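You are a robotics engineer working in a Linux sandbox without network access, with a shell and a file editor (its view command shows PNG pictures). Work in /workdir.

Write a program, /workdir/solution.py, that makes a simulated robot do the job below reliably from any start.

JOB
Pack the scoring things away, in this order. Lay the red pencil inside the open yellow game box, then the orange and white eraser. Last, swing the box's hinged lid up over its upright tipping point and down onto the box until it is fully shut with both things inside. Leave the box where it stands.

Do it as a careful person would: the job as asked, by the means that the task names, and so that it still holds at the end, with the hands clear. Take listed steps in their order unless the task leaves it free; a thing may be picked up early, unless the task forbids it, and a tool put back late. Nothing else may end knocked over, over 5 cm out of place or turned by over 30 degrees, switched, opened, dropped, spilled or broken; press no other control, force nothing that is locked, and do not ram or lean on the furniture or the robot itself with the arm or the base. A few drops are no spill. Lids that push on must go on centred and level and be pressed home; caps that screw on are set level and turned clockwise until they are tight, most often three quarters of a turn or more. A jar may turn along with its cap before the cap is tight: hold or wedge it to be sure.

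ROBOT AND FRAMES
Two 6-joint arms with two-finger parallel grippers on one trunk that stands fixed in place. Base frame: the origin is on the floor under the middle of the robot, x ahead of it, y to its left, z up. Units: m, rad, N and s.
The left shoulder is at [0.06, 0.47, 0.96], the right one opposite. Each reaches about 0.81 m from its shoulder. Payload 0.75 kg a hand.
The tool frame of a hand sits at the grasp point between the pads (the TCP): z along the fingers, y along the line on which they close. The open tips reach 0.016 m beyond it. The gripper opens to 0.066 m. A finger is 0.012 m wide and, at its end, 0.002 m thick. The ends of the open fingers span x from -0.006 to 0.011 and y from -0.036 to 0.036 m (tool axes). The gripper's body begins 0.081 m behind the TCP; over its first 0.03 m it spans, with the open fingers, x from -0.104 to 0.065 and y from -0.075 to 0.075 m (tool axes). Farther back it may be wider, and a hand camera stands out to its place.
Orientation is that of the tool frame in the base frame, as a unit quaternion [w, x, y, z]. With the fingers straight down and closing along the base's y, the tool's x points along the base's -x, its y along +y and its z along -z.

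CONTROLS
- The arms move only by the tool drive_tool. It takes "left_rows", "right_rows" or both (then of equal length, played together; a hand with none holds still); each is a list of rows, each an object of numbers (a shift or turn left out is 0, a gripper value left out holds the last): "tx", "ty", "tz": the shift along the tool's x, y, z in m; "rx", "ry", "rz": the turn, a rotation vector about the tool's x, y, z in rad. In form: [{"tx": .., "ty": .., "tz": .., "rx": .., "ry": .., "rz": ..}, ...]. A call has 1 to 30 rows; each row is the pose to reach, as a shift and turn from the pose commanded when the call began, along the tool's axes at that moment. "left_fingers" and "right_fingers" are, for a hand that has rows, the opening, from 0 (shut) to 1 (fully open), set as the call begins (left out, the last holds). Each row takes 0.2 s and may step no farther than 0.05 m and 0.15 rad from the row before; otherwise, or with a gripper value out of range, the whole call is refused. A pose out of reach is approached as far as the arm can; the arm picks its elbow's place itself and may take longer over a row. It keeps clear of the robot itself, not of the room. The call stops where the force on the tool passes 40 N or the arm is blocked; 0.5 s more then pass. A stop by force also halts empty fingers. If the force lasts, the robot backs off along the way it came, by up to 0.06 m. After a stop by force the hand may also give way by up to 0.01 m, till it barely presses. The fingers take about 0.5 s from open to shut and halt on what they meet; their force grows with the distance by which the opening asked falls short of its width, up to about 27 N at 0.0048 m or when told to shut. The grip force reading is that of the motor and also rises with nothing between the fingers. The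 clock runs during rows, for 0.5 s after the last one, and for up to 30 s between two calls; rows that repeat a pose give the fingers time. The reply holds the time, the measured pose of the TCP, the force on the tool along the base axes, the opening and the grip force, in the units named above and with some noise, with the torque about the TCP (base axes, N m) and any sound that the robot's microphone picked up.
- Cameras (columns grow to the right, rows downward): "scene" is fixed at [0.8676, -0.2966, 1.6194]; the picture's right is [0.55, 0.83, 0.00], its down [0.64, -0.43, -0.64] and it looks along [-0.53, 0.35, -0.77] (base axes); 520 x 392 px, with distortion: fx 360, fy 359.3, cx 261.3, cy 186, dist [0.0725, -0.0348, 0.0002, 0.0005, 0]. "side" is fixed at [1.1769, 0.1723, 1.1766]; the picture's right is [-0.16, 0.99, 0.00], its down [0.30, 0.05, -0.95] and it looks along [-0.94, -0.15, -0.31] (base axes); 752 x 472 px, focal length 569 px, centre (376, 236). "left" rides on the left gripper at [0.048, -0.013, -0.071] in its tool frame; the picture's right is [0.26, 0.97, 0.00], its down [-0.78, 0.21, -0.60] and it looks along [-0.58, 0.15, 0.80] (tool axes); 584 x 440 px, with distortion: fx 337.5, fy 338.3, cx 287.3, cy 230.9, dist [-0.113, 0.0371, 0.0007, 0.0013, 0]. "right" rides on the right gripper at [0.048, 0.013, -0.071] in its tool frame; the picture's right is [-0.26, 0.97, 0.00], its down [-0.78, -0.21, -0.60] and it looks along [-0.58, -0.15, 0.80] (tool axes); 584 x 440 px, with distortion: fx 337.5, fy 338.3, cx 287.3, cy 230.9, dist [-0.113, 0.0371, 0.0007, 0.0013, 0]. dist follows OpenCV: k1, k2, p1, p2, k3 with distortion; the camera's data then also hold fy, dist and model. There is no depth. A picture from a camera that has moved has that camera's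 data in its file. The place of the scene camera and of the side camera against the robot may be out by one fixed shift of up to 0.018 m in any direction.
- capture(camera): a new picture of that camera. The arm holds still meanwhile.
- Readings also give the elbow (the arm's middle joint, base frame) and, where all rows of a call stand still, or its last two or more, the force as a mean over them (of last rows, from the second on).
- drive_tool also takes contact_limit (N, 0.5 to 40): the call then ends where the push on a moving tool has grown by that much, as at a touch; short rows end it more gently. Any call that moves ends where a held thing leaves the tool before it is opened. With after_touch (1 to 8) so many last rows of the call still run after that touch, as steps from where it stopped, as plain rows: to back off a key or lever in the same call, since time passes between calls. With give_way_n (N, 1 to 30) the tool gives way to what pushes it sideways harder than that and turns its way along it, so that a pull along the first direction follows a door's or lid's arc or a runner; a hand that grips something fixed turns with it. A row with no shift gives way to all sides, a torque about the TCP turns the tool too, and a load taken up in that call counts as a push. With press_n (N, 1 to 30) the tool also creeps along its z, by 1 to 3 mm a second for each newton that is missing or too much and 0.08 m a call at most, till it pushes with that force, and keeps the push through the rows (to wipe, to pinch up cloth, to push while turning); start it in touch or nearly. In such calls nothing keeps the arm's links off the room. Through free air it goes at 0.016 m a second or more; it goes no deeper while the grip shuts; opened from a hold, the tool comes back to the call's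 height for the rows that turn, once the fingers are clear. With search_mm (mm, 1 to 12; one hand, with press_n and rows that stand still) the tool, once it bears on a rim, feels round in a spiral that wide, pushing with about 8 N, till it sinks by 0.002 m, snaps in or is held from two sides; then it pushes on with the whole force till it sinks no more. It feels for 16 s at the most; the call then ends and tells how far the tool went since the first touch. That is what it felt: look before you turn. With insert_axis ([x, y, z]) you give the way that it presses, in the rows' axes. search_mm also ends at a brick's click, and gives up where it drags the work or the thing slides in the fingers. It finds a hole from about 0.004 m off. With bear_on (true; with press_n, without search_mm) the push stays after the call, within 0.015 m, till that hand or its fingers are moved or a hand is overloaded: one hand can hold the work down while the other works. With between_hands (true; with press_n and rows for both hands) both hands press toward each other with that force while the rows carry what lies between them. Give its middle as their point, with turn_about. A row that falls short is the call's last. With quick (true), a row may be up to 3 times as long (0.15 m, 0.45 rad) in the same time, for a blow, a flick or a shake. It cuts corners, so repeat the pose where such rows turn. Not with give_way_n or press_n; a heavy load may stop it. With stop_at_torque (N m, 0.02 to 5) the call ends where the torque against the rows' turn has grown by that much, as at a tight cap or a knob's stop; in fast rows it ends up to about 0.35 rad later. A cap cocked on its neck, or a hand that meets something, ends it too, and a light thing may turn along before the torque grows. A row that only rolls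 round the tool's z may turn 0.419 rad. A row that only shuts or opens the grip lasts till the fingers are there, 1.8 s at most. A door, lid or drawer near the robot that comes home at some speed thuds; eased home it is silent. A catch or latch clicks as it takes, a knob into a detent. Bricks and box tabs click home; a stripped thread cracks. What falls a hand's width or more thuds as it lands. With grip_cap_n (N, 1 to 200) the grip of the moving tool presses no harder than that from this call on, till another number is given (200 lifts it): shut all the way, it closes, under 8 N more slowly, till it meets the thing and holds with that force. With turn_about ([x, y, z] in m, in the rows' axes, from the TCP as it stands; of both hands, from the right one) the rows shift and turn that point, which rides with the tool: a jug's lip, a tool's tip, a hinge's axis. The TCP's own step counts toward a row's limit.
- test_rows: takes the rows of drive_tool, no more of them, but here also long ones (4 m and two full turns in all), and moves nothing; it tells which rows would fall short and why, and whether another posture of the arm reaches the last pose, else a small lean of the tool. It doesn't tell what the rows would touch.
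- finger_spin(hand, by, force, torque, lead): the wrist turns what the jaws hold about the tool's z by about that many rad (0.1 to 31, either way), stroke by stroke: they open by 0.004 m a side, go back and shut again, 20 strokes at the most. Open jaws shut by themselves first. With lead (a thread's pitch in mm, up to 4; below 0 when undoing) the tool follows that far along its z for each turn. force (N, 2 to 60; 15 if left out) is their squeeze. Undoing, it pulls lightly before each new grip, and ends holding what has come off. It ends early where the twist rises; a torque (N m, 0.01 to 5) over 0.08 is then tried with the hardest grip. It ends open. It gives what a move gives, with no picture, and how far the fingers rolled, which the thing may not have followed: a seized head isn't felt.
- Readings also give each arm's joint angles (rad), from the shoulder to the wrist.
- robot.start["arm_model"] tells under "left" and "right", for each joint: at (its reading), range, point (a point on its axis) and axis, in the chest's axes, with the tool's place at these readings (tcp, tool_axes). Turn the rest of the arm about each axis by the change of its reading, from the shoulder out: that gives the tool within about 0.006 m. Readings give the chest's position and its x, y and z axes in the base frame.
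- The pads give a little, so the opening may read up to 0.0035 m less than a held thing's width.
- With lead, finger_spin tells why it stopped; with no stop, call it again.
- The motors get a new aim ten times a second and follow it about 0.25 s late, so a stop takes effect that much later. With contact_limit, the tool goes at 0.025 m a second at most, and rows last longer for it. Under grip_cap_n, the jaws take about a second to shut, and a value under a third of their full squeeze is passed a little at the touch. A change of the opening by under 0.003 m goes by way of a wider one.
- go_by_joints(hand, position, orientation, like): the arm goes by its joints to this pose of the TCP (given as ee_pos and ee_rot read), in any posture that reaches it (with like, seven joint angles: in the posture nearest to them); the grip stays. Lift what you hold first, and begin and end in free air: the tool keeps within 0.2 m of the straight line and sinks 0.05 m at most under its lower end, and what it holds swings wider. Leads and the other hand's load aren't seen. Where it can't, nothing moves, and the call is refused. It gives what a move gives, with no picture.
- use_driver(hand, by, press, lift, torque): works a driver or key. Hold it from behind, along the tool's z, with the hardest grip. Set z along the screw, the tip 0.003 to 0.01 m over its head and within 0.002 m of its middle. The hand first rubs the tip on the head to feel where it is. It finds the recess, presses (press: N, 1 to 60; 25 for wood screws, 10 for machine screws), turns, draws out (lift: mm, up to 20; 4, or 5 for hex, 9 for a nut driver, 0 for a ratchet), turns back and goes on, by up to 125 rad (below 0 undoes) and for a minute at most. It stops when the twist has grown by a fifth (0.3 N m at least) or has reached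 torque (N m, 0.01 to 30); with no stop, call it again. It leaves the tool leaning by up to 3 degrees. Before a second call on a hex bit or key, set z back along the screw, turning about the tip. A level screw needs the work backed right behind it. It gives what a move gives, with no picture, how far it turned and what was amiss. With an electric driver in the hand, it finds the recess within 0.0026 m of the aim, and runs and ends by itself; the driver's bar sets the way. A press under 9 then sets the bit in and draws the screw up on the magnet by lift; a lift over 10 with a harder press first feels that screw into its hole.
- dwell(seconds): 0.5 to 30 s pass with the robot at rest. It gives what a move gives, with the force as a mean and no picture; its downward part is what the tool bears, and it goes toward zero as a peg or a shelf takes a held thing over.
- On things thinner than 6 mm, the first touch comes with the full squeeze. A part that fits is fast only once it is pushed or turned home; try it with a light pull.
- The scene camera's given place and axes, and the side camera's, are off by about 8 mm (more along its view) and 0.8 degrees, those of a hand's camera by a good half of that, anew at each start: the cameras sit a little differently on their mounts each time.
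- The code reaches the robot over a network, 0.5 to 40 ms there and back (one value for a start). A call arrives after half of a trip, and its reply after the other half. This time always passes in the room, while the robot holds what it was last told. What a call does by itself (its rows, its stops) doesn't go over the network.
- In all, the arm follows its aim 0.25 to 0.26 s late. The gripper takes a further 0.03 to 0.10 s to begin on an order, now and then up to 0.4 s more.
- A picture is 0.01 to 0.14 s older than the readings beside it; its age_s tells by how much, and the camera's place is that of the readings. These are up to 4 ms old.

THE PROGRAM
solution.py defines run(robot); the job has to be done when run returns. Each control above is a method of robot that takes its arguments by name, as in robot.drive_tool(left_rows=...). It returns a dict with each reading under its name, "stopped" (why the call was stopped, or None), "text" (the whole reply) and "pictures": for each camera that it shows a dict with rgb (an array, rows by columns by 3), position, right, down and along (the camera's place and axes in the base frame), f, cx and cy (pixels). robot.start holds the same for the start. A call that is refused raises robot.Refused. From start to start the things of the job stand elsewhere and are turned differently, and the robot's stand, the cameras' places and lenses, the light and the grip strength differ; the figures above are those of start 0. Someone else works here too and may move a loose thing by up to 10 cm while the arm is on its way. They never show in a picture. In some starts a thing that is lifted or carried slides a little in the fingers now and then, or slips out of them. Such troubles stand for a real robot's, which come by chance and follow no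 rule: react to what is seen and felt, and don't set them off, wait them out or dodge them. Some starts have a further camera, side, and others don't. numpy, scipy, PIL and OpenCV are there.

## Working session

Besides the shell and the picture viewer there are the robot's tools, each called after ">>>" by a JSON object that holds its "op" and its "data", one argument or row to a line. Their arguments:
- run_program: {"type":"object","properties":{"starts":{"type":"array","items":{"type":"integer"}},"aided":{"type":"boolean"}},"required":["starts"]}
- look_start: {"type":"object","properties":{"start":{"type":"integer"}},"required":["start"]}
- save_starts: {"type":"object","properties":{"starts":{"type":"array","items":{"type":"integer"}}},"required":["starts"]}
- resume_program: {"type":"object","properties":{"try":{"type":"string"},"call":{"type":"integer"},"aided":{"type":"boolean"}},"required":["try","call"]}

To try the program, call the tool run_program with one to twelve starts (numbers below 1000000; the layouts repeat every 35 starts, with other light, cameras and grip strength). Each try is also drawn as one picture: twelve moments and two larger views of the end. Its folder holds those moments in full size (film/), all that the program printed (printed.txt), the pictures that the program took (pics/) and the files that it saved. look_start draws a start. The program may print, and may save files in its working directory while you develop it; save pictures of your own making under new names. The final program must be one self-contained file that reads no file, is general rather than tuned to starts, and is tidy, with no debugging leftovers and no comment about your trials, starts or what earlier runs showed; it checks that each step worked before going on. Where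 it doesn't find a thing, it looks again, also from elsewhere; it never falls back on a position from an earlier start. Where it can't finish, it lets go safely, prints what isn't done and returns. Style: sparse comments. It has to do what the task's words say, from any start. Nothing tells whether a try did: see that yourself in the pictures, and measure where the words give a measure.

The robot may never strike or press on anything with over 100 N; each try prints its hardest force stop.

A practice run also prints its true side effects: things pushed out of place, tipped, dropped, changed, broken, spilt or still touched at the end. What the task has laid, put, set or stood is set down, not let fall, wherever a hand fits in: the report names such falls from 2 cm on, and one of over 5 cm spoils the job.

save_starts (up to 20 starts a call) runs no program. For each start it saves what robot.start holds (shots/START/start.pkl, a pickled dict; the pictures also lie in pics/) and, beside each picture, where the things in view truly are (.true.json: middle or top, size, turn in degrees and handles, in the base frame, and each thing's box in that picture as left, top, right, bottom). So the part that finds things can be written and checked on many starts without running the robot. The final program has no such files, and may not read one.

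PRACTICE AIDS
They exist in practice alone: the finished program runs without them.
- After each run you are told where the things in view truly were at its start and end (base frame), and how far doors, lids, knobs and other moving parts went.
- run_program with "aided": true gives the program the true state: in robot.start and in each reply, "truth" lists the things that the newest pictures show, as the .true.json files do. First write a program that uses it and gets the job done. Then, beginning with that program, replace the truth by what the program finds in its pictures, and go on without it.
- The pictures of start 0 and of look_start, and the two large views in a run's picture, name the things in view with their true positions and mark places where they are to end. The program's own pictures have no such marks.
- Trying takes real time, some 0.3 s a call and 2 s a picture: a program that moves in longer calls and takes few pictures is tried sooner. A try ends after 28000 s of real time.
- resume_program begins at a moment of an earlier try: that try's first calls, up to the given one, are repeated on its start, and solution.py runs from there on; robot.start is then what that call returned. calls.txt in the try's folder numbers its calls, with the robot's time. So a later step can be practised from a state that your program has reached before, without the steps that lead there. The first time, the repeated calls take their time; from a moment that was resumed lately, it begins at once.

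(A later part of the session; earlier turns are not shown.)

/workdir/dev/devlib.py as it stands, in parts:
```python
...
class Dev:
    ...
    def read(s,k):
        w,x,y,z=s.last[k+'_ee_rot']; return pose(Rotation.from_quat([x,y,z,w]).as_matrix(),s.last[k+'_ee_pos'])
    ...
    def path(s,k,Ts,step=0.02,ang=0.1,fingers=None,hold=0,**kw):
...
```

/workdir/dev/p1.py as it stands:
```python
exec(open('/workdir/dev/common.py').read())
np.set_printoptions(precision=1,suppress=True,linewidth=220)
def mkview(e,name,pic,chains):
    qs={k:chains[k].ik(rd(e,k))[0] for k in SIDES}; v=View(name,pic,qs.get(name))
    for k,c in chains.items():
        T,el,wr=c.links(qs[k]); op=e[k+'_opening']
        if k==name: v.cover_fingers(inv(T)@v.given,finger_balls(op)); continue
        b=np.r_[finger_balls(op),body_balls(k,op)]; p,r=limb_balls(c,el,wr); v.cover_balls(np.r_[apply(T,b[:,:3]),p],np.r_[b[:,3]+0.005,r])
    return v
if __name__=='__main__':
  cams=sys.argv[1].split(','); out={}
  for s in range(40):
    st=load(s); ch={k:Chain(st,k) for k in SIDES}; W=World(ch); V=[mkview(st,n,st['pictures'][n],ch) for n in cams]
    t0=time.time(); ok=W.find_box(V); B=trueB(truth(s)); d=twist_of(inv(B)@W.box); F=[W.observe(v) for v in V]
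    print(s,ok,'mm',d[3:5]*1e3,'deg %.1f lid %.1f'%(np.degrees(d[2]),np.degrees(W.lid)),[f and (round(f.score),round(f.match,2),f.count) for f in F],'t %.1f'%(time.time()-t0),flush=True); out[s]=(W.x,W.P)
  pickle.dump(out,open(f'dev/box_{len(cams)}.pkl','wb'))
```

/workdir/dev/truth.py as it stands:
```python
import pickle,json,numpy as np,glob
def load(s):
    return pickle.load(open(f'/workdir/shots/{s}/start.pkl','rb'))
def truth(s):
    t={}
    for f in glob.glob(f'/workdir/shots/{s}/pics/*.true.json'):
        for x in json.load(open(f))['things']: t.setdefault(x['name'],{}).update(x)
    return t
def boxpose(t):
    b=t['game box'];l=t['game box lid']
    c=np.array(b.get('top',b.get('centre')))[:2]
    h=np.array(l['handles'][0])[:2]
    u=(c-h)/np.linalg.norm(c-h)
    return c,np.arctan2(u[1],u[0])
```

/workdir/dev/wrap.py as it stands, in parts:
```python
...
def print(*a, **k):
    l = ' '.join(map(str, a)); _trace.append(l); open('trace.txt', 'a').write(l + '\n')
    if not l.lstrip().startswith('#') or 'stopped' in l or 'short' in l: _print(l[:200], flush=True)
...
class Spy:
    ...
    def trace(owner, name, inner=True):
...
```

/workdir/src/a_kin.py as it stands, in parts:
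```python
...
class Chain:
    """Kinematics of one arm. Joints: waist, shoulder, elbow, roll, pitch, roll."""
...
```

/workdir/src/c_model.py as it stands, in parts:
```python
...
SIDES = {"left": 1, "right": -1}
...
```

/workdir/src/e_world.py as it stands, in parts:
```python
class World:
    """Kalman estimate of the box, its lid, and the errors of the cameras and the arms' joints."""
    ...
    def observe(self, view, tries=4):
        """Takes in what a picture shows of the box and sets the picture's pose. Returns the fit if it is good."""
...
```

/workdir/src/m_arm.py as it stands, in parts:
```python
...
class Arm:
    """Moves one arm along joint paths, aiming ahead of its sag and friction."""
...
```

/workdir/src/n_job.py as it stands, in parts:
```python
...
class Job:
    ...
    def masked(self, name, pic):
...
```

>>> {"op": "run_program", "data": {
  "starts": [33,21,22,25,27,28,30,31,34,58,61,68]
}}

```text
start 33: the program ran to its end; ended at 399 s after 212 calls; force stops 0; side effects: none; picture: runs/014_start33/film.png
truly, at the start (base frame, m): pencil middle [0.49, -0.336, 0.744], turned -81.0 degrees; game box top [0.457, -0.031, 0.743], turned 13.0 degrees; eraser middle [0.407, 0.173, 0.746], turned 100.0 degrees; game box lid middle [0.395, 0.228, 0.85], turned to 150.0 degrees (shut 0.0, open 150.0)
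truly, at the end (base frame, m): pencil middle [0.422, -0.048, 0.748], turned -77.0 degrees; game box top [0.466, -0.031, 0.743], turned 13.0 degrees; eraser middle [0.469, 0.032, 0.75], turned 118.0 degrees; game box lid middle [0.467, -0.037, 0.777], turned to -0.0 degrees (shut 0.0, open 150.0); yellow-backed silver whale card middle [0.353, -0.647, 0.746]; yellow-backed red crane card middle [0.352, -0.648, 0.745]; yellow-backed speckled hen card middle [0.351, -0.65, 0.744]; yellow-backed starfish card middle [0.356, -0.653, 0.742]; yellow-backed dark blue hen card middle [0.355, -0.654, 0.741]
truly, parts that move: game box lid turns from 0 (shut) to 150 (open) degrees: 150 at the start, -0 to 150 on the way, -0 at the end
side True used True
END t 399.1 calls 212 pics 34 cpu 71

start 21: the program ran to its end; ended at 224 s after 136 calls; force stops 0; side effects: none; picture: runs/014_start21/film.png
truly, at the start (base frame, m): pencil middle [0.362, -0.311, 0.744], turned 63.0 degrees; game box top [0.46, -0.042, 0.743], turned -129.0 degrees; eraser middle [0.582, 0.158, 0.746], turned -34.0 degrees; game box lid middle [0.667, -0.209, 0.85], turned to 150.0 degrees (shut 0.0, open 150.0)
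truly, at the end (base frame, m): pencil middle [0.407, -0.064, 0.748], turned 139.0 degrees; game box top [0.458, -0.039, 0.743], turned -130.0 degrees; eraser middle [0.433, 0.002, 0.75], turned -41.0 degrees; game box lid middle [0.454, -0.036, 0.777], turned to -0.0 degrees (shut 0.0, open 150.0)
truly, parts that move: game box lid turns from 0 (shut) to 150 (open) degrees: 150 at the start, -0 to 150 on the way, -0 at the end; dial turns from 0 (shut) to 355 (open) degrees: 0 at the start, 0 to 0 on the way, 0 at the end
side True used True
END t 223.8 calls 136 pics 21 cpu 34

start 22: the program ran to its end; ended at 223 s after 135 calls; force stops 0; side effects: none; picture: runs/014_start22/film.png
truly, at the start (base frame, m): pencil middle [0.493, -0.251, 0.744], turned 167.0 degrees; game box top [0.495, 0.099, 0.743], turned 91.0 degrees; eraser middle [0.446, 0.294, 0.746], turned 47.0 degrees; game box lid middle [0.229, 0.094, 0.85], turned to 150.0 degrees (shut 0.0, open 150.0); yellow-backed silver whale card middle [0.353, -0.446, 0.746]; yellow-backed red crane card middle [0.353, -0.448, 0.745]; yellow-backed golden moth card middle [0.351, -0.447, 0.744]; yellow-backed speckled hen card middle [0.352, -0.45, 0.744]; yellow-backed night moth card middle [0.35, -0.447, 0.743]; yellow-backed sand crab card middle [0.348, -0.449, 0.742]; yellow-backed turtle card middle [0.346, -0.451, 0.741]; yellow-backed starfish card middle [0.357, -0.453, 0.742]; yellow-backed purple crab card middle [0.344, -0.449, 0.74]; yellow-backed dark blue hen card middle [0.356, -0.454, 0.741]; blue-backed golden carp card middle [0.355, -0.552, 0.746]; blue-backed green carp card middle [0.358, -0.548, 0.745]
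truly, at the end (base frame, m): game box top [0.494, 0.087, 0.743], turned 90.0 degrees; game box lid middle [0.5, 0.087, 0.777], turned to -0.0 degrees (shut 0.0, open 150.0); blue-backed golden carp card middle [0.355, -0.552, 0.746]; blue-backed golden pheasant card middle [0.357, -0.553, 0.745]; blue-backed green carp card middle [0.358, -0.548, 0.745]; blue-backed brown snail card middle [0.358, -0.556, 0.744]; blue-backed grey heron card middle [0.358, -0.544, 0.744]; blue-backed green snail card middle [0.356, -0.542, 0.742]; yellow-backed silver whale card middle [0.353, -0.446, 0.746]; yellow-backed red crane card middle [0.353, -0.448, 0.745]; yellow-backed speckled hen card middle [0.352, -0.45, 0.744]; yellow-backed golden moth card middle [0.351, -0.447, 0.744]; yellow-backed starfish card middle [0.357, -0.453, 0.742]; yellow-backed sand crab card middle [0.348, -0.449, 0.742]; yellow-backed turtle card middle [0.346, -0.451, 0.741]
truly, parts that move: game box lid turns from 0 (shut) to 150 (open) degrees: 150 at the start, -0 to 150 on the way, -0 at the end; dial turns from 0 (shut) to 355 (open) degrees: 0 at the start, 0 to 0 on the way, 0 at the end
side True used True
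END t 223.0 calls 135 pics 21 cpu 35

start 25: the program ran to its end; ended at 249 s after 144 calls; force stops 0; side effects: none; picture: runs/014_start25/film.png
truly, at the start (base frame, m): pencil middle [0.509, -0.191, 0.744], turned -160.0 degrees; game box top [0.49, 0.112, 0.743], turned 91.0 degrees; eraser middle [0.521, 0.33, 0.746], turned -153.0 degrees; game box lid middle [0.224, 0.108, 0.85], turned to 150.0 degrees (shut 0.0, open 150.0); yellow-backed silver whale card middle [0.453, -0.546, 0.746]; yellow-backed golden moth card middle [0.451, -0.547, 0.744]; yellow-backed red crane card middle [0.453, -0.548, 0.745]; yellow-backed night moth card middle [0.45, -0.547, 0.743]; yellow-backed sand crab card middle [0.448, -0.549, 0.742]; yellow-backed speckled hen card middle [0.452, -0.55, 0.744]; yellow-backed turtle card middle [0.446, -0.551, 0.741]; yellow-backed purple crab card middle [0.444, -0.549, 0.74]; game box middle [0.49, 0.112, 0.758], turned 91.0 degrees
truly, at the end (base frame, m): pencil middle [0.468, 0.038, 0.748], turned -180.0 degrees; game box top [0.489, 0.099, 0.743], turned 90.0 degrees; eraser middle [0.477, 0.125, 0.75], turned 165.0 degrees; game box lid middle [0.495, 0.099, 0.777], turned to -0.0 degrees (shut 0.0, open 150.0); yellow-backed silver whale card middle [0.453, -0.546, 0.746]; yellow-backed red crane card middle [0.453, -0.548, 0.745]; yellow-backed speckled hen card middle [0.452, -0.55, 0.744]; yellow-backed sand crab card middle [0.448, -0.549, 0.742]; yellow-backed turtle card middle [0.446, -0.551, 0.741]; yellow-backed starfish card middle [0.457, -0.553, 0.742]; yellow-backed dark blue hen card middle [0.456, -0.554, 0.741]
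truly, parts that move: game box lid turns from 0 (shut) to 150 (open) degrees: 150 at the start, -0 to 150 on the way, -0 at the end; dial turns from 0 (shut) to 355 (open) degrees: 0 at the start, 0 to 0 on the way, 0 at the end
side True used False
eraser: the eraser has moved
END t 248.9 calls 144 pics 17 cpu 29

start 27: the program ran to its end; ended at 264 s after 150 calls; force stops 0; side effects: none; picture: runs/014_start27/film.png
truly, at the start (base frame, m): pencil middle [0.311, -0.161, 0.744], turned 100.0 degrees; game box top [0.501, 0.108, 0.743], turned -180.0 degrees; eraser middle [0.489, 0.293, 0.746], turned 46.0 degrees; game box lid middle [0.503, -0.158, 0.85], turned to 150.0 degrees (shut 0.0, open 150.0)
truly, at the end (base frame, m): game box top [0.508, 0.106, 0.743], turned -180.0 degrees; game box lid middle [0.508, 0.112, 0.777], turned to -0.0 degrees (shut 0.0, open 150.0); blue-backed golden carp card middle [0.354, -0.552, 0.746]; blue-backed green carp card middle [0.357, -0.548, 0.745]; blue-backed grey heron card middle [0.357, -0.544, 0.744]; blue-backed green snail card middle [0.355, -0.542, 0.742]; blue-backed blue whale card middle [0.352, -0.543, 0.741]; yellow-backed silver whale card middle [0.353, -0.447, 0.746]; yellow-backed golden moth card middle [0.35, -0.447, 0.744]; yellow-backed starfish card middle [0.356, -0.453, 0.742]; yellow-backed turtle card middle [0.345, -0.451, 0.741]
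truly, parts that move: game box lid turns from 0 (shut) to 150 (open) degrees: 150 at the start, -0 to 150 on the way, -0 at the end; dial turns from 0 (shut) to 355 (open) degrees: 0 at the start, 0 to 0 on the way, 0 at the end
side True used True
pencil: the pencil has moved
eraser: there is too little room for the eraser
END t 263.6 calls 150 pics 25 cpu 41

start 28: the program ran to its end; ended at 262 s after 138 calls; force stops 0; side effects: none; picture: runs/014_start28/film.png
truly, at the start (base frame, m): pencil middle [0.427, -0.239, 0.744], turned 159.0 degrees; game box top [0.473, 0.088, 0.743], turned 82.0 degrees; eraser middle [0.351, 0.263, 0.746], turned -36.0 degrees; game box lid middle [0.209, 0.123, 0.85], turned to 150.0 degrees (shut 0.0, open 150.0); yellow-backed silver whale card middle [0.403, -0.496, 0.746]; yellow-backed red crane card middle [0.403, -0.498, 0.745]; yellow-backed golden moth card middle [0.401, -0.497, 0.744]; yellow-backed night moth card middle [0.4, -0.497, 0.743]; yellow-backed speckled hen card middle [0.402, -0.5, 0.744]; yellow-backed sand crab card middle [0.398, -0.499, 0.742]; yellow-backed turtle card middle [0.396, -0.501, 0.741]; yellow-backed purple crab card middle [0.394, -0.499, 0.74]; yellow-backed starfish card middle [0.407, -0.503, 0.742]; yellow-backed dark blue hen card middle [0.406, -0.504, 0.741]; blue-backed golden carp card middle [0.405, -0.602, 0.746]; blue-backed grey heron card middle [0.408, -0.594, 0.744]
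truly, at the end (base frame, m): pencil middle [0.427, 0.096, 0.748], turned -142.0 degrees; game box top [0.481, 0.089, 0.743], turned 82.0 degrees; eraser middle [0.506, 0.092, 0.75], turned 38.0 degrees; game box lid middle [0.487, 0.088, 0.777], turned to -0.0 degrees (shut 0.0, open 150.0); blue-backed golden carp card middle [0.405, -0.602, 0.746]; blue-backed golden pheasant card middle [0.407, -0.603, 0.745]; blue-backed green carp card middle [0.408, -0.598, 0.745]; blue-backed grey heron card middle [0.408, -0.594, 0.744]; blue-backed brown snail card middle [0.408, -0.606, 0.744]; blue-backed green snail card middle [0.406, -0.592, 0.742]; yellow-backed silver whale card middle [0.403, -0.496, 0.746]; blue-backed blue whale card middle [0.403, -0.593, 0.741]; blue-backed red beetle card middle [0.406, -0.607, 0.743]; yellow-backed speckled hen card middle [0.402, -0.5, 0.744]; blue-backed yellow fish card middle [0.404, -0.609, 0.742]; yellow-backed turtle card middle [0.396, -0.501, 0.741]
truly, parts that move: game box lid turns from 0 (shut) to 150 (open) degrees: 150 at the start, -0 to 150 on the way, -0 at the end
side True used False
pencil: the pencil has moved
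END t 262.1 calls 138 pics 17 cpu 29

start 30: the program ran to its end; ended at 237 s after 136 calls; force stops 0; side effects: none; picture: runs/014_start30/film.png
truly, at the start (base frame, m): pencil middle [0.326, -0.286, 0.744], turned -85.0 degrees; game box top [0.48, 0.074, 0.743], turned 118.0 degrees; eraser middle [0.388, 0.284, 0.746], turned -4.0 degrees; game box lid middle [0.246, -0.052, 0.85], turned to 150.0 degrees (shut 0.0, open 150.0); yellow-backed silver whale card middle [0.303, -0.596, 0.746]; yellow-backed red crane card middle [0.303, -0.598, 0.745]; yellow-backed golden moth card middle [0.301, -0.597, 0.744]; yellow-backed night moth card middle [0.3, -0.597, 0.743]; yellow-backed speckled hen card middle [0.302, -0.6, 0.744]; yellow-backed sand crab card middle [0.298, -0.599, 0.742]; yellow-backed turtle card middle [0.296, -0.601, 0.741]; yellow-backed starfish card middle [0.307, -0.603, 0.742]; yellow-backed purple crab card middle [0.294, -0.599, 0.74]; yellow-backed dark blue hen card middle [0.306, -0.604, 0.741]
truly, at the end (base frame, m): game box top [0.482, 0.07, 0.743], turned 118.0 degrees; game box lid middle [0.488, 0.073, 0.777], turned to -0.0 degrees (shut 0.0, open 150.0); yellow-backed silver whale card middle [0.303, -0.596, 0.746]; yellow-backed starfish card middle [0.307, -0.603, 0.742]
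truly, parts that move: game box lid turns from 0 (shut) to 150 (open) degrees: 150 at the start, -0 to 150 on the way, -0 at the end; dial turns from 0 (shut) to 355 (open) degrees: 0 at the start, 0 to 0 on the way, 0 at the end
side True used True
END t 237.4 calls 136 pics 21 cpu 34

start 31: the program ran to its end; ended at 291 s after 150 calls; force stops 0; side effects: none; picture: runs/014_start31/film.png
truly, at the start (base frame, m): pencil middle [0.389, -0.325, 0.744], turned -51.0 degrees; game box top [0.394, -0.084, 0.743], turned 13.0 degrees; eraser middle [0.458, 0.274, 0.746], turned -26.0 degrees; game box lid middle [0.332, 0.175, 0.85], turned to 150.0 degrees (shut 0.0, open 150.0); game box middle [0.394, -0.084, 0.758], turned 13.0 degrees
truly, at the end (base frame, m): pencil middle [0.362, -0.103, 0.748], turned -75.0 degrees; game box top [0.4, -0.09, 0.743], turned 15.0 degrees; eraser middle [0.423, -0.02, 0.75], turned 104.0 degrees; game box lid middle [0.402, -0.095, 0.777], turned to -0.0 degrees (shut 0.0, open 150.0); yellow-backed silver whale card middle [0.353, -0.546, 0.746]; yellow-backed red crane card middle [0.353, -0.548, 0.745]; yellow-backed golden moth card middle [0.351, -0.547, 0.744]; yellow-backed speckled hen card middle [0.352, -0.55, 0.744]; yellow-backed night moth card middle [0.35, -0.547, 0.743]; yellow-backed starfish card middle [0.357, -0.553, 0.742]; yellow-backed turtle card middle [0.346, -0.551, 0.741]; yellow-backed dark blue hen card middle [0.356, -0.554, 0.741]; yellow-backed purple crab card middle [0.344, -0.549, 0.74]; blue-backed golden carp card middle [0.355, -0.652, 0.746]; blue-backed green carp card middle [0.358, -0.648, 0.745]; blue-backed grey heron card middle [0.358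, -0.644, 0.744]
truly, parts that move: game box lid turns from 0 (shut) to 150 (open) degrees: 150 at the start, -0 to 150 on the way, -0 at the end
side True used False
eraser: the eraser has moved
END t 291.3 calls 150 pics 20 cpu 34

start 34: the program ran to its end; ended at 209 s after 126 calls; force stops 0; side effects: none; picture: runs/014_start34/film.png
truly, at the start (base frame, m): pencil middle [0.373, -0.258, 0.744], turned 99.0 degrees; game box top [0.47, 0.01, 0.743], turned 120.0 degrees; eraser middle [0.522, 0.262, 0.746], turned 66.0 degrees; game box lid middle [0.239, -0.122, 0.85], turned to 150.0 degrees (shut 0.0, open 150.0)
truly, at the end (base frame, m): pencil middle [0.49, -0.03, 0.748], turned 30.0 degrees; game box top [0.471, 0.005, 0.743], turned 120.0 degrees; eraser middle [0.413, 0.024, 0.75], turned 30.0 degrees; game box lid middle [0.476, 0.008, 0.777], turned to -0.0 degrees (shut 0.0, open 150.0); yellow-backed silver whale card middle [0.403, -0.597, 0.746]; yellow-backed red crane card middle [0.402, -0.598, 0.745]; yellow-backed speckled hen card middle [0.401, -0.6, 0.744]; yellow-backed turtle card middle [0.395, -0.601, 0.741]; yellow-backed starfish card middle [0.406, -0.603, 0.742]; yellow-backed dark blue hen card middle [0.405, -0.604, 0.741]
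truly, parts that move: game box lid turns from 0 (shut) to 150 (open) degrees: 150 at the start, -0 to 150 on the way, -0 at the end; dial turns from 0 (shut) to 355 (open) degrees: 0 at the start, 0 to 0 on the way, 0 at the end
side True used False
END t 208.5 calls 126 pics 15 cpu 26

start 58: the program ran to its end; ended at 239 s after 142 calls; force stops 0; side effects: none; picture: runs/014_start58/film.png
truly, at the start (base frame, m): pencil middle [0.455, -0.224, 0.744], turned 133.0 degrees; game box top [0.475, 0.077, 0.743], turned 90.0 degrees; eraser middle [0.429, 0.304, 0.746], turned -97.0 degrees; game box lid middle [0.209, 0.078, 0.85], turned to 150.0 degrees (shut 0.0, open 150.0); game box middle [0.475, 0.077, 0.758], turned 90.0 degrees
truly, at the end (base frame, m): game box top [0.476, 0.067, 0.743], turned 89.0 degrees; game box lid middle [0.482, 0.067, 0.777], turned to -0.0 degrees (shut 0.0, open 150.0); yellow-backed silver whale card middle [0.353, -0.547, 0.746]; blue-backed golden carp card middle [0.354, -0.652, 0.746]; blue-backed green carp card middle [0.357, -0.648, 0.745]; blue-backed grey heron card middle [0.357, -0.644, 0.744]; blue-backed golden pheasant card middle [0.357, -0.653, 0.745]; blue-backed brown snail card middle [0.357, -0.656, 0.744]; blue-backed yellow fish card middle [0.353, -0.659, 0.742]
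truly, parts that move: game box lid turns from 0 (shut) to 150 (open) degrees: 150 at the start, -0 to 150 on the way, -0 at the end
side True used True
pencil: the pencil has moved
END t 238.6 calls 142 pics 23 cpu 39

start 61: the program ran to its end; ended at 677 s after 286 calls; force stops 0; side effects: none; picture: runs/014_start61/film.png
truly, at the start (base frame, m): pencil middle [0.426, -0.289, 0.744], turned -134.0 degrees; game box top [0.455, -0.04, 0.743], turned 49.0 degrees; eraser middle [0.475, 0.201, 0.746], turned 73.0 degrees; game box lid middle [0.253, 0.133, 0.85], turned to 150.0 degrees (shut 0.0, open 150.0)
truly, at the end (base frame, m): pencil middle [0.426, -0.074, 0.748], turned -41.0 degrees; game box top [0.455, -0.039, 0.743], turned 49.0 degrees; eraser middle [0.475, 0.201, 0.746], turned 73.0 degrees; game box lid middle [0.254, 0.136, 0.85], turned to 150.0 degrees (shut 0.0, open 150.0); yellow-backed silver whale card middle [0.353, -0.547, 0.746]; yellow-backed golden moth card middle [0.35, -0.547, 0.744]; yellow-backed night moth card middle [0.349, -0.547, 0.743]; yellow-backed starfish card middle [0.356, -0.553, 0.742]; yellow-backed purple crab card middle [0.343, -0.549, 0.74]; blue-backed golden carp card middle [0.354, -0.652, 0.746]; blue-backed green carp card middle [0.357, -0.648, 0.745]; blue-backed grey heron card middle [0.357, -0.644, 0.744]; blue-backed golden pheasant card middle [0.357, -0.653, 0.745]; blue-backed green snail card middle [0.355, -0.642, 0.742]; blue-backed brown snail card middle [0.357, -0.656, 0.744]; blue-backed yellow fish card middle [0.353, -0.659, 0.742]
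truly, parts that move: game box lid turns from 0 (shut) to 150 (open) degrees: 150 at the start, 100 to 150 on the way, 150 at the end
side True used True
eraser: the eraser is not under the hand
eraser: the eraser is not under the hand
eraser: the eraser is not under the hand
eraser: the eraser is not under the hand
eraser: the eraser is not under the hand
eraser: the eraser is not under the hand
eraser: the eraser is not under the hand
eraser: the eraser is not under the hand
eraser: the eraser is not under the hand
eraser: the eraser is not under the hand
Not done: the eraser, the lid (the eraser is not in the box).
END t 676.6 calls 286 pics 88 cpu 145

start 68: the program ran to its end; ended at 437 s after 230 calls; force stops 0; side effects: none; picture: runs/014_start68/film.png
truly, at the start (base frame, m): pencil middle [0.49, -0.336, 0.744], turned -81.0 degrees; game box top [0.457, -0.031, 0.743], turned 13.0 degrees; eraser middle [0.407, 0.173, 0.746], turned 100.0 degrees; game box lid middle [0.395, 0.228, 0.85], turned to 150.0 degrees (shut 0.0, open 150.0)
truly, at the end (base frame, m): pencil middle [0.42, -0.048, 0.748], turned -77.0 degrees; game box top [0.462, -0.031, 0.743], turned 13.0 degrees; eraser middle [0.464, 0.027, 0.75], turned 103.0 degrees; game box lid middle [0.463, -0.037, 0.777], turned to -0.0 degrees (shut 0.0, open 150.0); yellow-backed silver whale card middle [0.353, -0.646, 0.746]; yellow-backed speckled hen card middle [0.352, -0.65, 0.744]; yellow-backed starfish card middle [0.357, -0.653, 0.742]; yellow-backed dark blue hen card middle [0.356, -0.654, 0.741]
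truly, parts that move: game box lid turns from 0 (shut) to 150 (open) degrees: 150 at the start, -0 to 150 on the way, -0 at the end
side True used True
eraser: the eraser is not under the hand
END t 436.7 calls 230 pics 37 cpu 70
```

```bash
cd /workdir; grep -v "observe\|route\|touch_down" runs/014_start61/trace.txt | cut -c1-230 | head -120
```

```text
side True used True
#4 t7 find_box [[scene, side]] -> True  box 0.336 0.048 319.5 lid 149.4 c001 g[]
#6 t7 believed [pencil, scene] -> [(0.417 -0.292 0.740 46) s0.91 v1.00] 
#6 t7 believed [pencil, side] -> [(0.418 -0.293 0.740 46) s0.86 v1.00] 
#8 t19 believed [pencil, right] -> [(0.427 -0.281 0.740 46) s0.88 v1.00] 
#8 t19 locate [pencil] -> (0.427 -0.281 0.740 46) 
#8 t19 choose [pencil, (0.427 -0.281 0.740 46), 0] -> [0.8861, right, grasp(c0.89 pitch -0 open 0.036 place(c0.60 (0.418 -0.067 0.744 140)))] 
#11 t25 sightings [right, pencil, [0.427, -0.28, 0.74], [0.1700, 0.1700]] -> [(0.432 -0.282 0.740 46) s0.64 v0.80] 
#25 t40 settle [right, 0.7400] -> 0.0000 
#27 t44 pick [right, pencil, (0.427 -0.281 0.740 46), grasp(c0.89 pitch -0 open 0.036 place(c0.60 (0.418 -0.067 0.744 140)))] -> None 
#27 t44 place [pencil, (0.002 0.000 0.016 -180), [0.468, 0.495, 1.816, 0.012, 0.822, -0.35]] -> place(c0.84 (0.423 -0.067 0.744 140)) 
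#30 t50 box_moved [] -> False 
#48 t70 lay [place(c0.60 (0.418 -0.067 0.744 140))] -> True 
#51 t74 believed [pencil, right] -> [(0.421 -0.072 0.744 140) s0.78 v1.00] 
#51 t74 locate [pencil] -> (0.421 -0.072 0.744 140) 
#54 t81 believed [eraser, scene] -> [(0.466 0.197 0.740 76) s0.87 v1.00] 
#54 t81 believed [eraser, side] -> [(0.462 0.194 0.740 68) s0.67 v1.00] 
#56 t87 believed [eraser, left] -> [(0.471 0.194 0.740 -104) s0.81 v1.00] 
#56 t87 locate [eraser] -> (0.471 0.194 0.740 -104) 
#56 t87 choose [eraser, (0.471 0.194 0.740 -104), 0] -> [0.9614, left, grasp(c0.96 pitch -10 open 0.050 place(c0.62 (0.429 0.013 0.744 -40)))] 
#60 t98 sightings [left, eraser, [0.471, 0.194, 0.74], [0.1700, 0.1700]] -> [] 
eraser: the eraser is not under the hand
#64 t103 believed [eraser, left] -> [(0.469 0.194 0.740 -106) s0.68 v1.00] 
#64 t103 locate [eraser] -> (0.469 0.194 0.740 -106) 
#64 t103 choose [eraser, (0.469 0.194 0.740 -106), 0] -> [0.9440, left, grasp(c0.94 pitch -10 open 0.050 place(c0.62 (0.428 0.012 0.744 -40)))] 
#67 t108 sightings [left, eraser, [0.469, 0.194, 0.74], [0.1700, 0.1700]] -> [] 
eraser: the eraser is not under the hand
#71 t114 believed [eraser, left] -> [(0.468 0.197 0.740 -106) s0.53 v1.00] 
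#71 t114 locate [eraser] -> (0.468 0.197 0.740 -106) 
#71 t114 choose [eraser, (0.468 0.197 0.740 -106), 0] -> [0.9425, left, grasp(c0.94 pitch -10 open 0.050 place(c0.62 (0.428 0.013 0.744 -40)))] 
#74 t119 sightings [left, eraser, [0.468, 0.196, 0.74], [0.1700, 0.1700]] -> [] 
eraser: the eraser is not under the hand
#79 t130 believed [eraser, left] -> [(0.466 0.194 0.740 -106) s0.31 v1.00] 
#81 t136 believed [eraser, left] -> [] 
#84 t144 believed [eraser, scene] -> [] 
#84 t144 believed [eraser, side] -> [] 
#86 t152 believed [eraser, right] -> [] 
#89 t163 believed [eraser, left] -> [] 
#91 t167 believed [eraser, left] -> [] 
#93 t174 believed [eraser, left] -> [] 
#96 t184 believed [eraser, right] -> [] 
#98 t187 believed [eraser, right] -> [] 
#101 t197 believed [eraser, left] -> [] 
#101 t197 locate [eraser] -> None 
#101 t197 best_swing [1.7453] -> [right, swing(c0.75 e-1 f1 [[2.61, 0.49, 0.0, 0.2], [1.75, 0.49, 0.0, 0.2]])] 
#104 t208 best_swing [1.7453] -> [right, swing(c0.75 e-1 f1 [[2.61, 0.49, 0.0, 0.2], [1.75, 0.49, 0.0, 0.2]])] 
#116 t231 find_lid [[scene, side]] -> True  box 0.344 0.056 319.6 lid 100.3 c031 g[[0.62, 0.35]]
#116 t231 swing [1.7453] -> None 
#119 t245 believed [eraser, left] -> [(0.465 0.195 0.740 -106) s0.80 v1.00] 
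#119 t245 locate [eraser] -> (0.465 0.195 0.740 -106) 
#119 t245 choose [eraser, (0.465 0.195 0.740 -106), 0] -> [2.7388, left, None] 
#119 t245 best_swing [2.6180] -> [right, swing(c0.76 e-1 f1 [[1.75, 0.63, 0.24, 0.2], [2.62, 0.63, 0.0, 0.2]])] 
#123 t257 best_swing [2.6180] -> [right, swing(c0.76 e-1 f1 [[1.75, 0.63, 0.24, 0.2], [2.62, 0.63, 0.0, 0.2]])] 
#134 t276 find_lid [[scene, side]] -> True  box 0.344 0.057 319.3 lid 149.4 c036 g[[0.62, 0.35]]
#134 t276 swing [2.6180] -> None 
#137 t289 believed [eraser, left] -> [(0.466 0.197 0.740 -106) s0.79 v1.00] 
#137 t289 locate [eraser] -> (0.466 0.197 0.740 -106) 
#137 t289 choose [eraser, (0.466 0.197 0.740 -106), 1] -> [0.9447, left, grasp(c0.94 pitch -10 open 0.050 place(c0.60 (0.427 0.015 0.744 -41)))] 
#141 t299 sightings [left, eraser, [0.466, 0.196, 0.74], [0.1700, 0.1700]] -> [] 
eraser: the eraser is not under the hand
#145 t304 believed [eraser, left] -> [] 
#148 t311 believed [eraser, scene] -> [(0.466 0.197 0.740 76) s0.67 v1.00] 
#148 t311 believed [eraser, side] -> [(0.463 0.195 0.740 70) s0.47 v1.00] 
#150 t319 believed [eraser, left] -> [(0.469 0.197 0.740 72) s0.67 v1.00] 
#150 t319 locate [eraser] -> (0.469 0.197 0.740 72) 
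#150 t319 choose [eraser, (0.469 0.197 0.740 72), 1] -> [0.9692, left, grasp(c0.97 pitch -10 open 0.050 place(c0.60 (0.428 0.014 0.744 -41)))] 
#154 t329 sightings [left, eraser, [0.469, 0.196, 0.74], [0.1700, 0.1700]] -> [] 
eraser: the eraser is not under the hand
#158 t335 believed [eraser, left] -> [(0.469 0.197 0.740 72) s0.55 v1.00] 
#158 t335 locate [eraser] -> (0.469 0.197 0.740 72) 
#158 t335 choose [eraser, (0.469 0.197 0.740 72), 1] -> [0.9167, left, grasp(c0.92 pitch -10 open 0.050 place(c0.60 (0.428 0.014 0.744 -41)))] 
#161 t341 sightings [left, eraser, [0.469, 0.196, 0.74], [0.1700, 0.1700]] -> [] 
eraser: the eraser is not under the hand
#165 t346 believed [eraser, left] -> [] 
#168 t352 believed [eraser, scene] -> [] 
#168 t352 believed [eraser, side] -> [] 
#171 t360 believed [eraser, right] -> [] 
#174 t368 believed [eraser, left] -> [] 
#177 t378 believed [eraser, right] -> [] 
#180 t389 believed [eraser, left] -> [] 
#182 t396 believed [eraser, left] -> [(0.471 0.197 0.740 74) s0.34 v1.00] 
#185 t407 believed [eraser, left] -> [(0.469 0.195 0.740 76) s0.31 v1.00] 
#187 t416 believed [eraser, left] -> [(0.471 0.197 0.740 76) s0.35 v1.00] 
#190 t427 believed [eraser, left] -> [] 
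#190 t427 locate [eraser] -> None 
#190 t427 best_swing [1.7453] -> [right, swing(c0.77 e-1 f1 [[2.61, 0.49, 0.0, 0.2], [1.75, 0.49, 0.0, 0.2]])] 
#193 t438 best_swing [1.7453] -> [right, swing(c0.76 e-1 f1 [[2.61, 0.49, 0.0, 0.2], [1.75, 0.49, 0.0, 0.2]])] 
#205 t460 find_lid [[scene, side]] -> True  box 0.343 0.057 319.3 lid 100.0 c060 g[[0.62, 0.36], [0.84, 0.33]]
#205 t460 swing [1.7453] -> None 
#208 t477 believed [eraser, left] -> [(0.466 0.197 0.740 -106) s0.79 v1.00] 
#208 t477 locate [eraser] -> (0.466 0.197 0.740 -106) 
#208 t477 choose [eraser, (0.466 0.197 0.740 -106), 1] -> [4.5606, left, None] 
#208 t477 best_swing [2.6180] -> [right, swing(c0.78 e-1 f1 [[1.75, 0.49, 0.0, 0.2], [2.62, 0.49, 0.0, 0.2]])] 
#212 t492 best_swing [2.6180] -> [right, swing(c0.77 e-1 f1 [[1.75, 0.49, 0.0, 0.2], [2.62, 0.49, 0.0, 0.2]])] 
#223 t512 find_lid [[scene, side]] -> True  box 0.344 0.058 319.2 lid 149.4 c065 g[[0.62, 0.36], [0.84, 0.33]]
#223 t512 swing [2.6180] -> None 
#226 t527 believed [eraser, left] -> [(0.465 0.198 0.740 74) s0.93 v1.00] 
#226 t527 locate [eraser] -> (0.465 0.198 0.740 74) 
#226 t527 choose [eraser, (0.465 0.198 0.740 74), 2] -> [0.9214, left, grasp(c0.92 pitch -10 open 0.050 place(c0.59 (0.427 0.016 0.744 -41)))] 
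#229 t535 sightings [left, eraser, [0.464, 0.198, 0.74], [0.1700, 0.1700]] -> [] 
eraser: the eraser is not under the hand
#233 t541 believed [eraser, left] -> [(0.468 0.198 0.740 -106) s0.75 v1.00] 
#233 t541 locate [eraser] -> (0.468 0.198 0.740 -106) 
#233 t541 choose [eraser, (0.468 0.198 0.740 -106), 2] -> [0.9120, left, grasp(c0.91 pitch -10 open 0.050 place(c0.58 (0.426 0.016 0.744 -41)))] 
#236 t546 sightings [left, eraser, [0.468, 0.198, 0.74], [0.1700, 0.1700]] -> [] 
eraser: the eraser is not under the hand
#240 t552 believed [eraser, left] -> [] 
#243 t558 believed [eraser, scene] -> [(0.465 0.197 0.740 76) s0.47 v1.00] 
#243 t558 believed [eraser, side] -> [] 
#245 t564 believed [eraser, left] -> [(0.466 0.197 0.740 76) s0.47 v1.00] 
#245 t564 locate [eraser] -> (0.466 0.197 0.740 76) 
#245 t564 choose [eraser, (0.466 0.197 0.740 76), 2] -> [0.9381, left, grasp(c0.94 pitch -10 open 0.050 place(c0.59 (0.427 0.016 0.744 -41)))] 
#249 t574 sightings [left, eraser, [0.466, 0.196, 0.74], [0.1700, 0.1700]] -> [] 
eraser: the eraser is not under the hand
#253 t580 believed [eraser, left] -> [(0.468 0.198 0.740 -106) s0.35 v1.00] 
#253 t580 locate [eraser] -> (0.468 0.198 0.740 -106) 
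#253 t580 choose [eraser, (0.468 0.198 0.740 -106), 2] -> [0.9211, left, grasp(c0.92 pitch -10 open 0.050 place(c0.59 (0.427 0.016 0.744 -41)))] 
#256 t586 sightings [left, eraser, [0.468, 0.198, 0.74], [0.1700, 0.1700]] -> [] 
eraser: the eraser is not under the hand
#260 t593 believed [eraser, left] -> [] 
```

View /workdir/runs/014_start61/film.png

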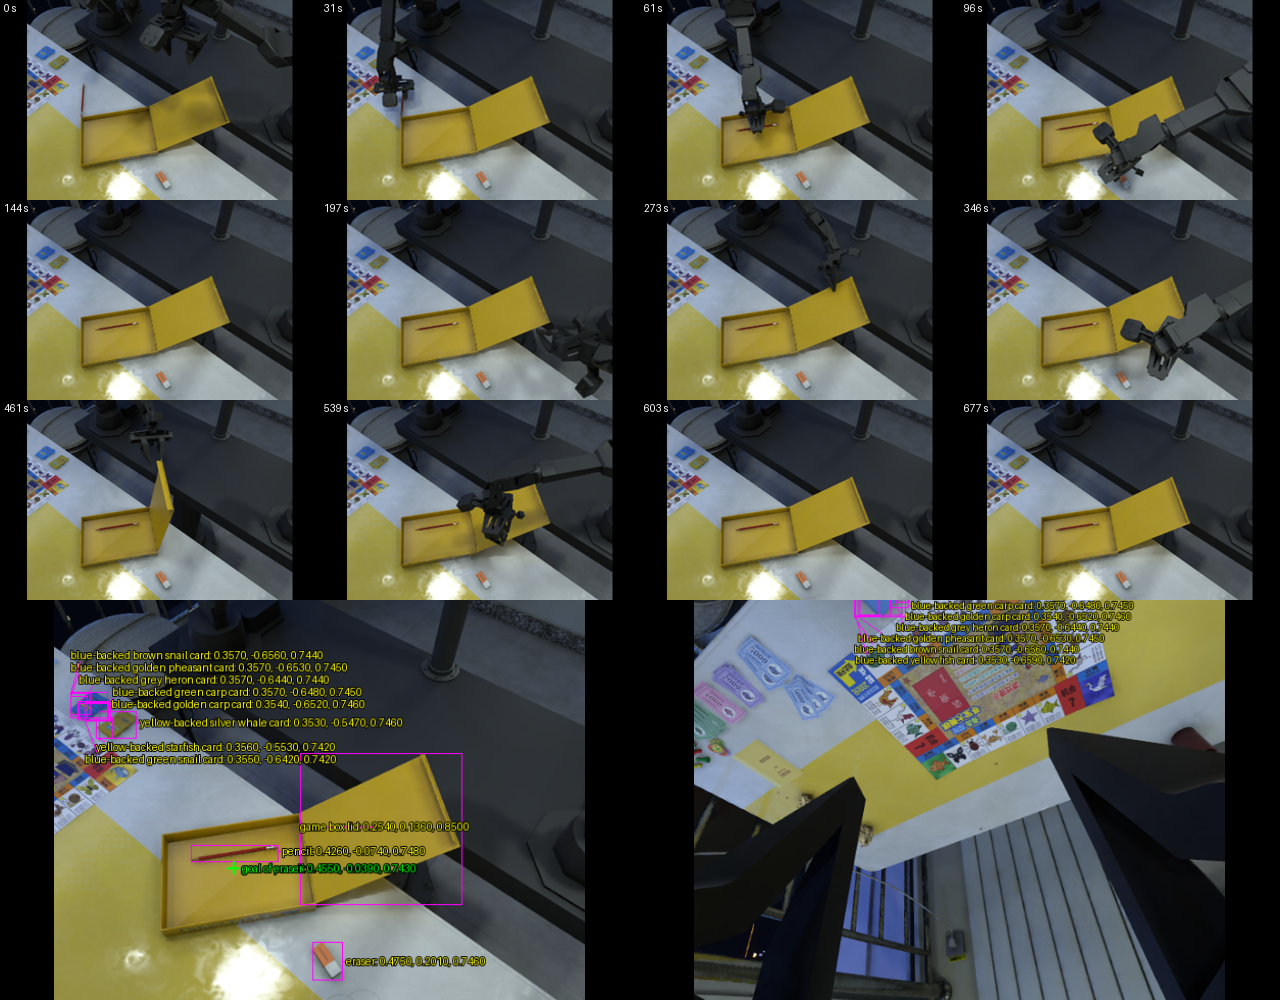

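```bash
cd /workdir; cat dev/mv.py; cat dev/common.py; python3 - <<'E'
import pickle,cv2,numpy as np
D=pickle.load(open('runs/014_start61/log.pkl','rb'))
L=[e for e in D['log'] if 'pick' in e['tag']]
print([(e['file'],e['tag']) for e in L])
ims=[cv2.imread('runs/014_start61/'+e['file']) for e in L[:4]]
cv2.imwrite('/tmp/a.png',np.vstack([np.hstack(ims[:2]),np.hstack(ims[2:4])]))
E
```

```text
exec(open('/workdir/dev/common.py').read())
np.set_printoptions(precision=1,suppress=True,linewidth=220)
D=pickle.load(open('runs/'+sys.argv[1]+'/log.pkl','rb')); a,b=int(sys.argv[2]),int(sys.argv[3])
for m in D['moves']:
    if a<=m['n']<=b:
        s=m['side']; r=m['r']; T=rd(r,s); d=(m['aim'][:3,3]-T[:3,3])*1e3
        print(m['n'],s,'/'.join(m['who'][-3:-1]),m['rows'],'t%.1f'%r['time_s'],'p',T[:3,3]*1e3,'z',np.round(T[:3,2],2).tolist(),'yz %.2f'%T[2,1],'aim-p',d,'F',np.array(r[s+'_ft_force']),'op %.4f g %.0f'%(r[s+'_opening'],r[s+'_grasp_force']),r['stopped'] and 'STOP' or '')
import pickle,itertools,sys,glob,json,time
sys.path.insert(0,'/workdir/dev')
from truth import *
from scipy.optimize import least_squares
for _f in sorted(glob.glob('/workdir/src/*.py')): exec(compile(open(_f).read(),_f,'exec'))
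def rd(e,k):
    w,x,y,z=e[k+'_ee_rot']; return pose(Rotation.from_quat([x,y,z,w]).as_matrix(),e[k+'_ee_pos'])
def bgr(rgb,g=0.7,S=1):
    im=(255*(rgb[:,:,::-1]/255.)**g).astype(np.uint8)
    return np.ascontiguousarray(im) if S==1 else cv2.resize(im,None,fx=S,fy=S,interpolation=cv2.INTER_CUBIC)
def seg(im,v,a,b,col=(0,255,0),S=1,T=None):
    p,ok=v.project(np.linspace(a,b,20),T); p=(p+0.5)*S-0.5
    for i in range(19):
        if ok[i] and ok[i+1]: cv2.line(im,tuple((p[i]*16).astype(int)),tuple((p[i+1]*16).astype(int)),col,1,cv2.LINE_AA,4)
def cuboid(im,v,lo,hi,M=np.eye(4),**k):
    P=apply(M,np.array(list(itertools.product(*zip(lo,hi)))))
    for i in range(8):
        for b in(1,2,4):
            if not i&b: seg(im,v,P[i],P[i|b],**k)
def sheet(ims,n,path='/workdir/dev/z.png',size=None):
    size=size or ims[0].shape[1::-1]
    ims=[cv2.resize(i,size,interpolation=cv2.INTER_AREA) for i in ims]
    while len(ims)%n: ims.append(ims[0]*0)
    cv2.imwrite(path,np.vstack([np.hstack(ims[i:i+n]) for i in range(0,len(ims),n)]))
def trueB(t):
    c,a=boxpose(t); R=axis_rot(2,a); return pose(R,np.r_[c,0.74]-0.14*R[:,0])

def runlog(d):
    D=pickle.load(open(d+'/log.pkl','rb'))
    for e in D['log']:
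        if 'file' in e: e['pic']['rgb']=np.ascontiguousarray(cv2.imread(d+'/'+e['file'])[:,:,::-1])
    return D
[('c005.png', 'pack/g/pick'), ('c012.png', 'pack/g/pick'), ('c014.png', 'pack/g/pick'), ('c016.png', 'pack/g/pick'), ('c038.png', 'pack/g/pick'), ('c043.png', 'pack/g/pick'), ('c045.png', 'pack/g/pick'), ('c067.png', 'pack/g/pick'), ('c069.png', 'pack/g/pick'), ('c074.png', 'pack/g/pick'), ('c076.png', 'pack/g/pick')]
```

View /tmp/a.png

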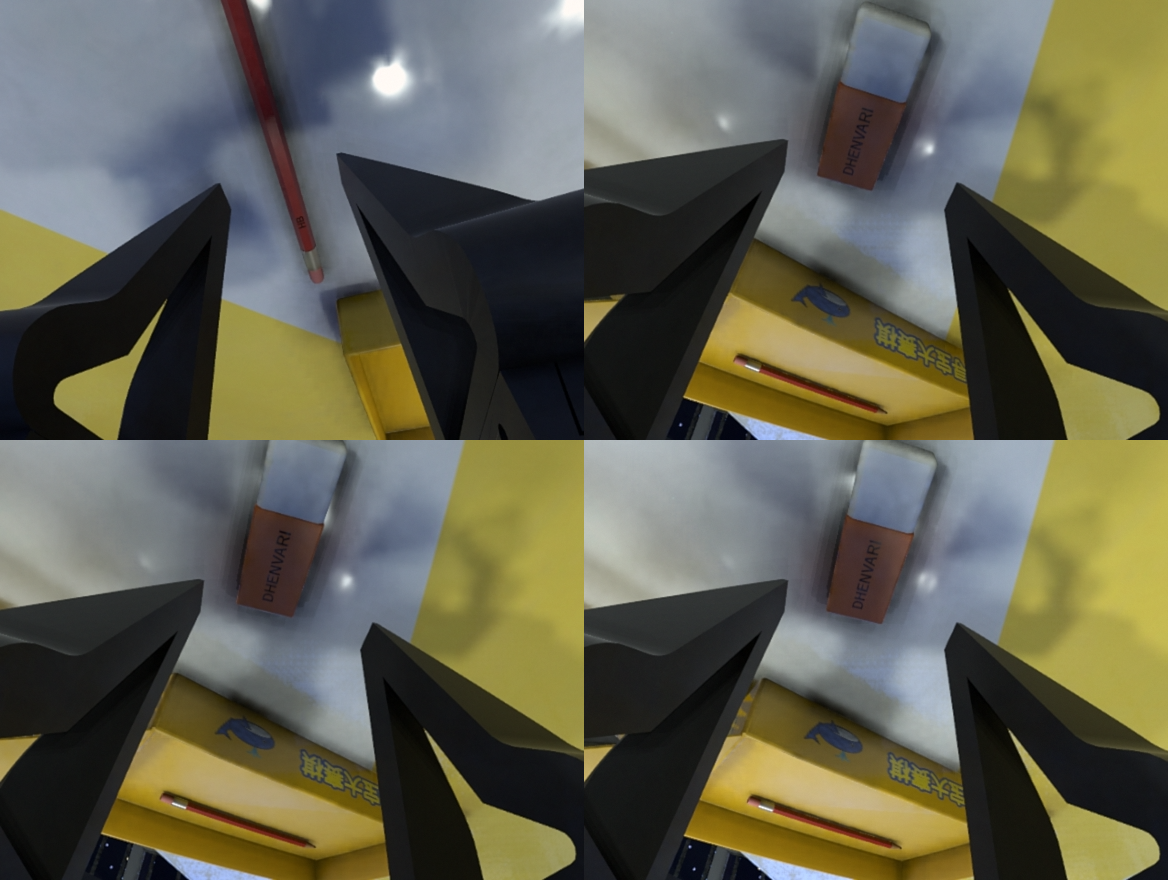

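```bash
cd /workdir; export OMP_NUM_THREADS=1; cat dev/det.py | head -60; cat > dev/h1.py <<'E'
exec(open('/workdir/dev/common.py').read())
import re,os
def rebuild(D,e):
    st=dict(D['start']); ch={k:Chain(st,k) for k in SIDES}; W=World(ch); W.x,W.P=e['x'].copy(),e['P'].copy()
    J=Job.__new__(Job); J.world=W; J.readings=dict(e); J.arms={k:Arm(None,J.readings,W,k) for k in SIDES}; J.mirages=[]
    v=J.masked(e['cam'],e['pic']); W.observe(v); return J,W,v
def hovers():
    out=[]
    for d in sorted(glob.glob('runs/01[3-9]_start*')+glob.glob('runs/0[2-9]?_start*')):
        f=d+'/trace.txt' if os.path.exists(d+'/trace.txt') else d+'/printed.txt'
        if not os.path.exists(d+'/log.pkl'): continue
        L=[re.match(r'#(\d+) t\d+ sightings \[(\w+), (\w+), \[(.*?)\]',l) for l in open(f)]; L=[m for m in L if m]
        D=pickle.load(open(d+'/log.pkl','rb'))
        for m in L:
            e=next((e for e in D['log'] if e['n']==int(m[1])),None)
            if e is None or 'pick' not in e['tag']: continue
            e['pic']['rgb']=np.ascontiguousarray(cv2.imread(d+'/'+e['file'])[:,:,::-1])
            J,W,v=rebuild(D,e); out.append((d[5:],e['file'],m[3],np.array(eval(m[4])),W.x,v.T,v.covered>0.5,e['pic'],v.name,D['start']))
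    return out
if __name__=='__main__':
    H=hovers(); pickle.dump(H,open('/tmp/hovers.pkl','wb')); print(len(H))
E
timeout 550 python3 dev/h1.py
```

```text
exec(open('/workdir/dev/p1.py').read().split("if __name__")[0])
def state(D,i):
    st=D['start']; ch={k:Chain(st,k) for k in SIDES}; e=D['log'][i]; W=World(ch); W.x,W.P=e['x'].copy(),e['P'].copy()
    v=mkview(e,e['cam'],e['pic'],ch)
    if i<2 and len(D['log'])>2: W.x,W.P=D['log'][2]['x'].copy(),D['log'][2]['P'].copy()
    W.observe(v); return W,v
def topview(W,v,c,half=0.13,step=0.0008):
    pts=level_grid(np.r_[c[:2],ground(W,c)],(half,half),step); px,ok=v.sees(pts)
    return lookup(v.rgb,px)*np.where(ok,1,0.4)[...,None],lookup(v.log,px)
if __name__=='__main__':
    ims=[]
    for run,i,kind,c in [('011_start29',4,PENCIL,(0.506,-0.2)),('011_start33',5,PENCIL,(0.49,-0.336)),('011_start0',5,PENCIL,(0.52,-0.3)),('010_start12',11,ERASER,(0.376,0.09)),('011_start7',11,PENCIL,(0.416,0)),('011_start29',14,ERASER,(0.517,0.15))]:
        D=runlog('runs/'+run); W,v=state(D,i); rgb,lg=topview(W,v,np.array(c))
        print(run,i,[(s.pose[:2,3].round(3).tolist(),round(float(s.score),2),round(float(s.seen),2)) for s in match_paint(W,v,kind,np.array(c),[0.13,0.13],0.0015,np.arange(0,np.pi,np.pi/60))])
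        r,g,b=np.moveaxis(lg,-1,0); gray=lambda a:np.repeat(np.clip(a,0,255).astype(np.uint8)[...,None],3,-1)
        ims.append(np.vstack([bgr(rgb),gray(100+(r-g)*300),gray(100+(g-b)*120)]))
    cv2.imwrite('pics/m.png',np.hstack(ims))
73
```

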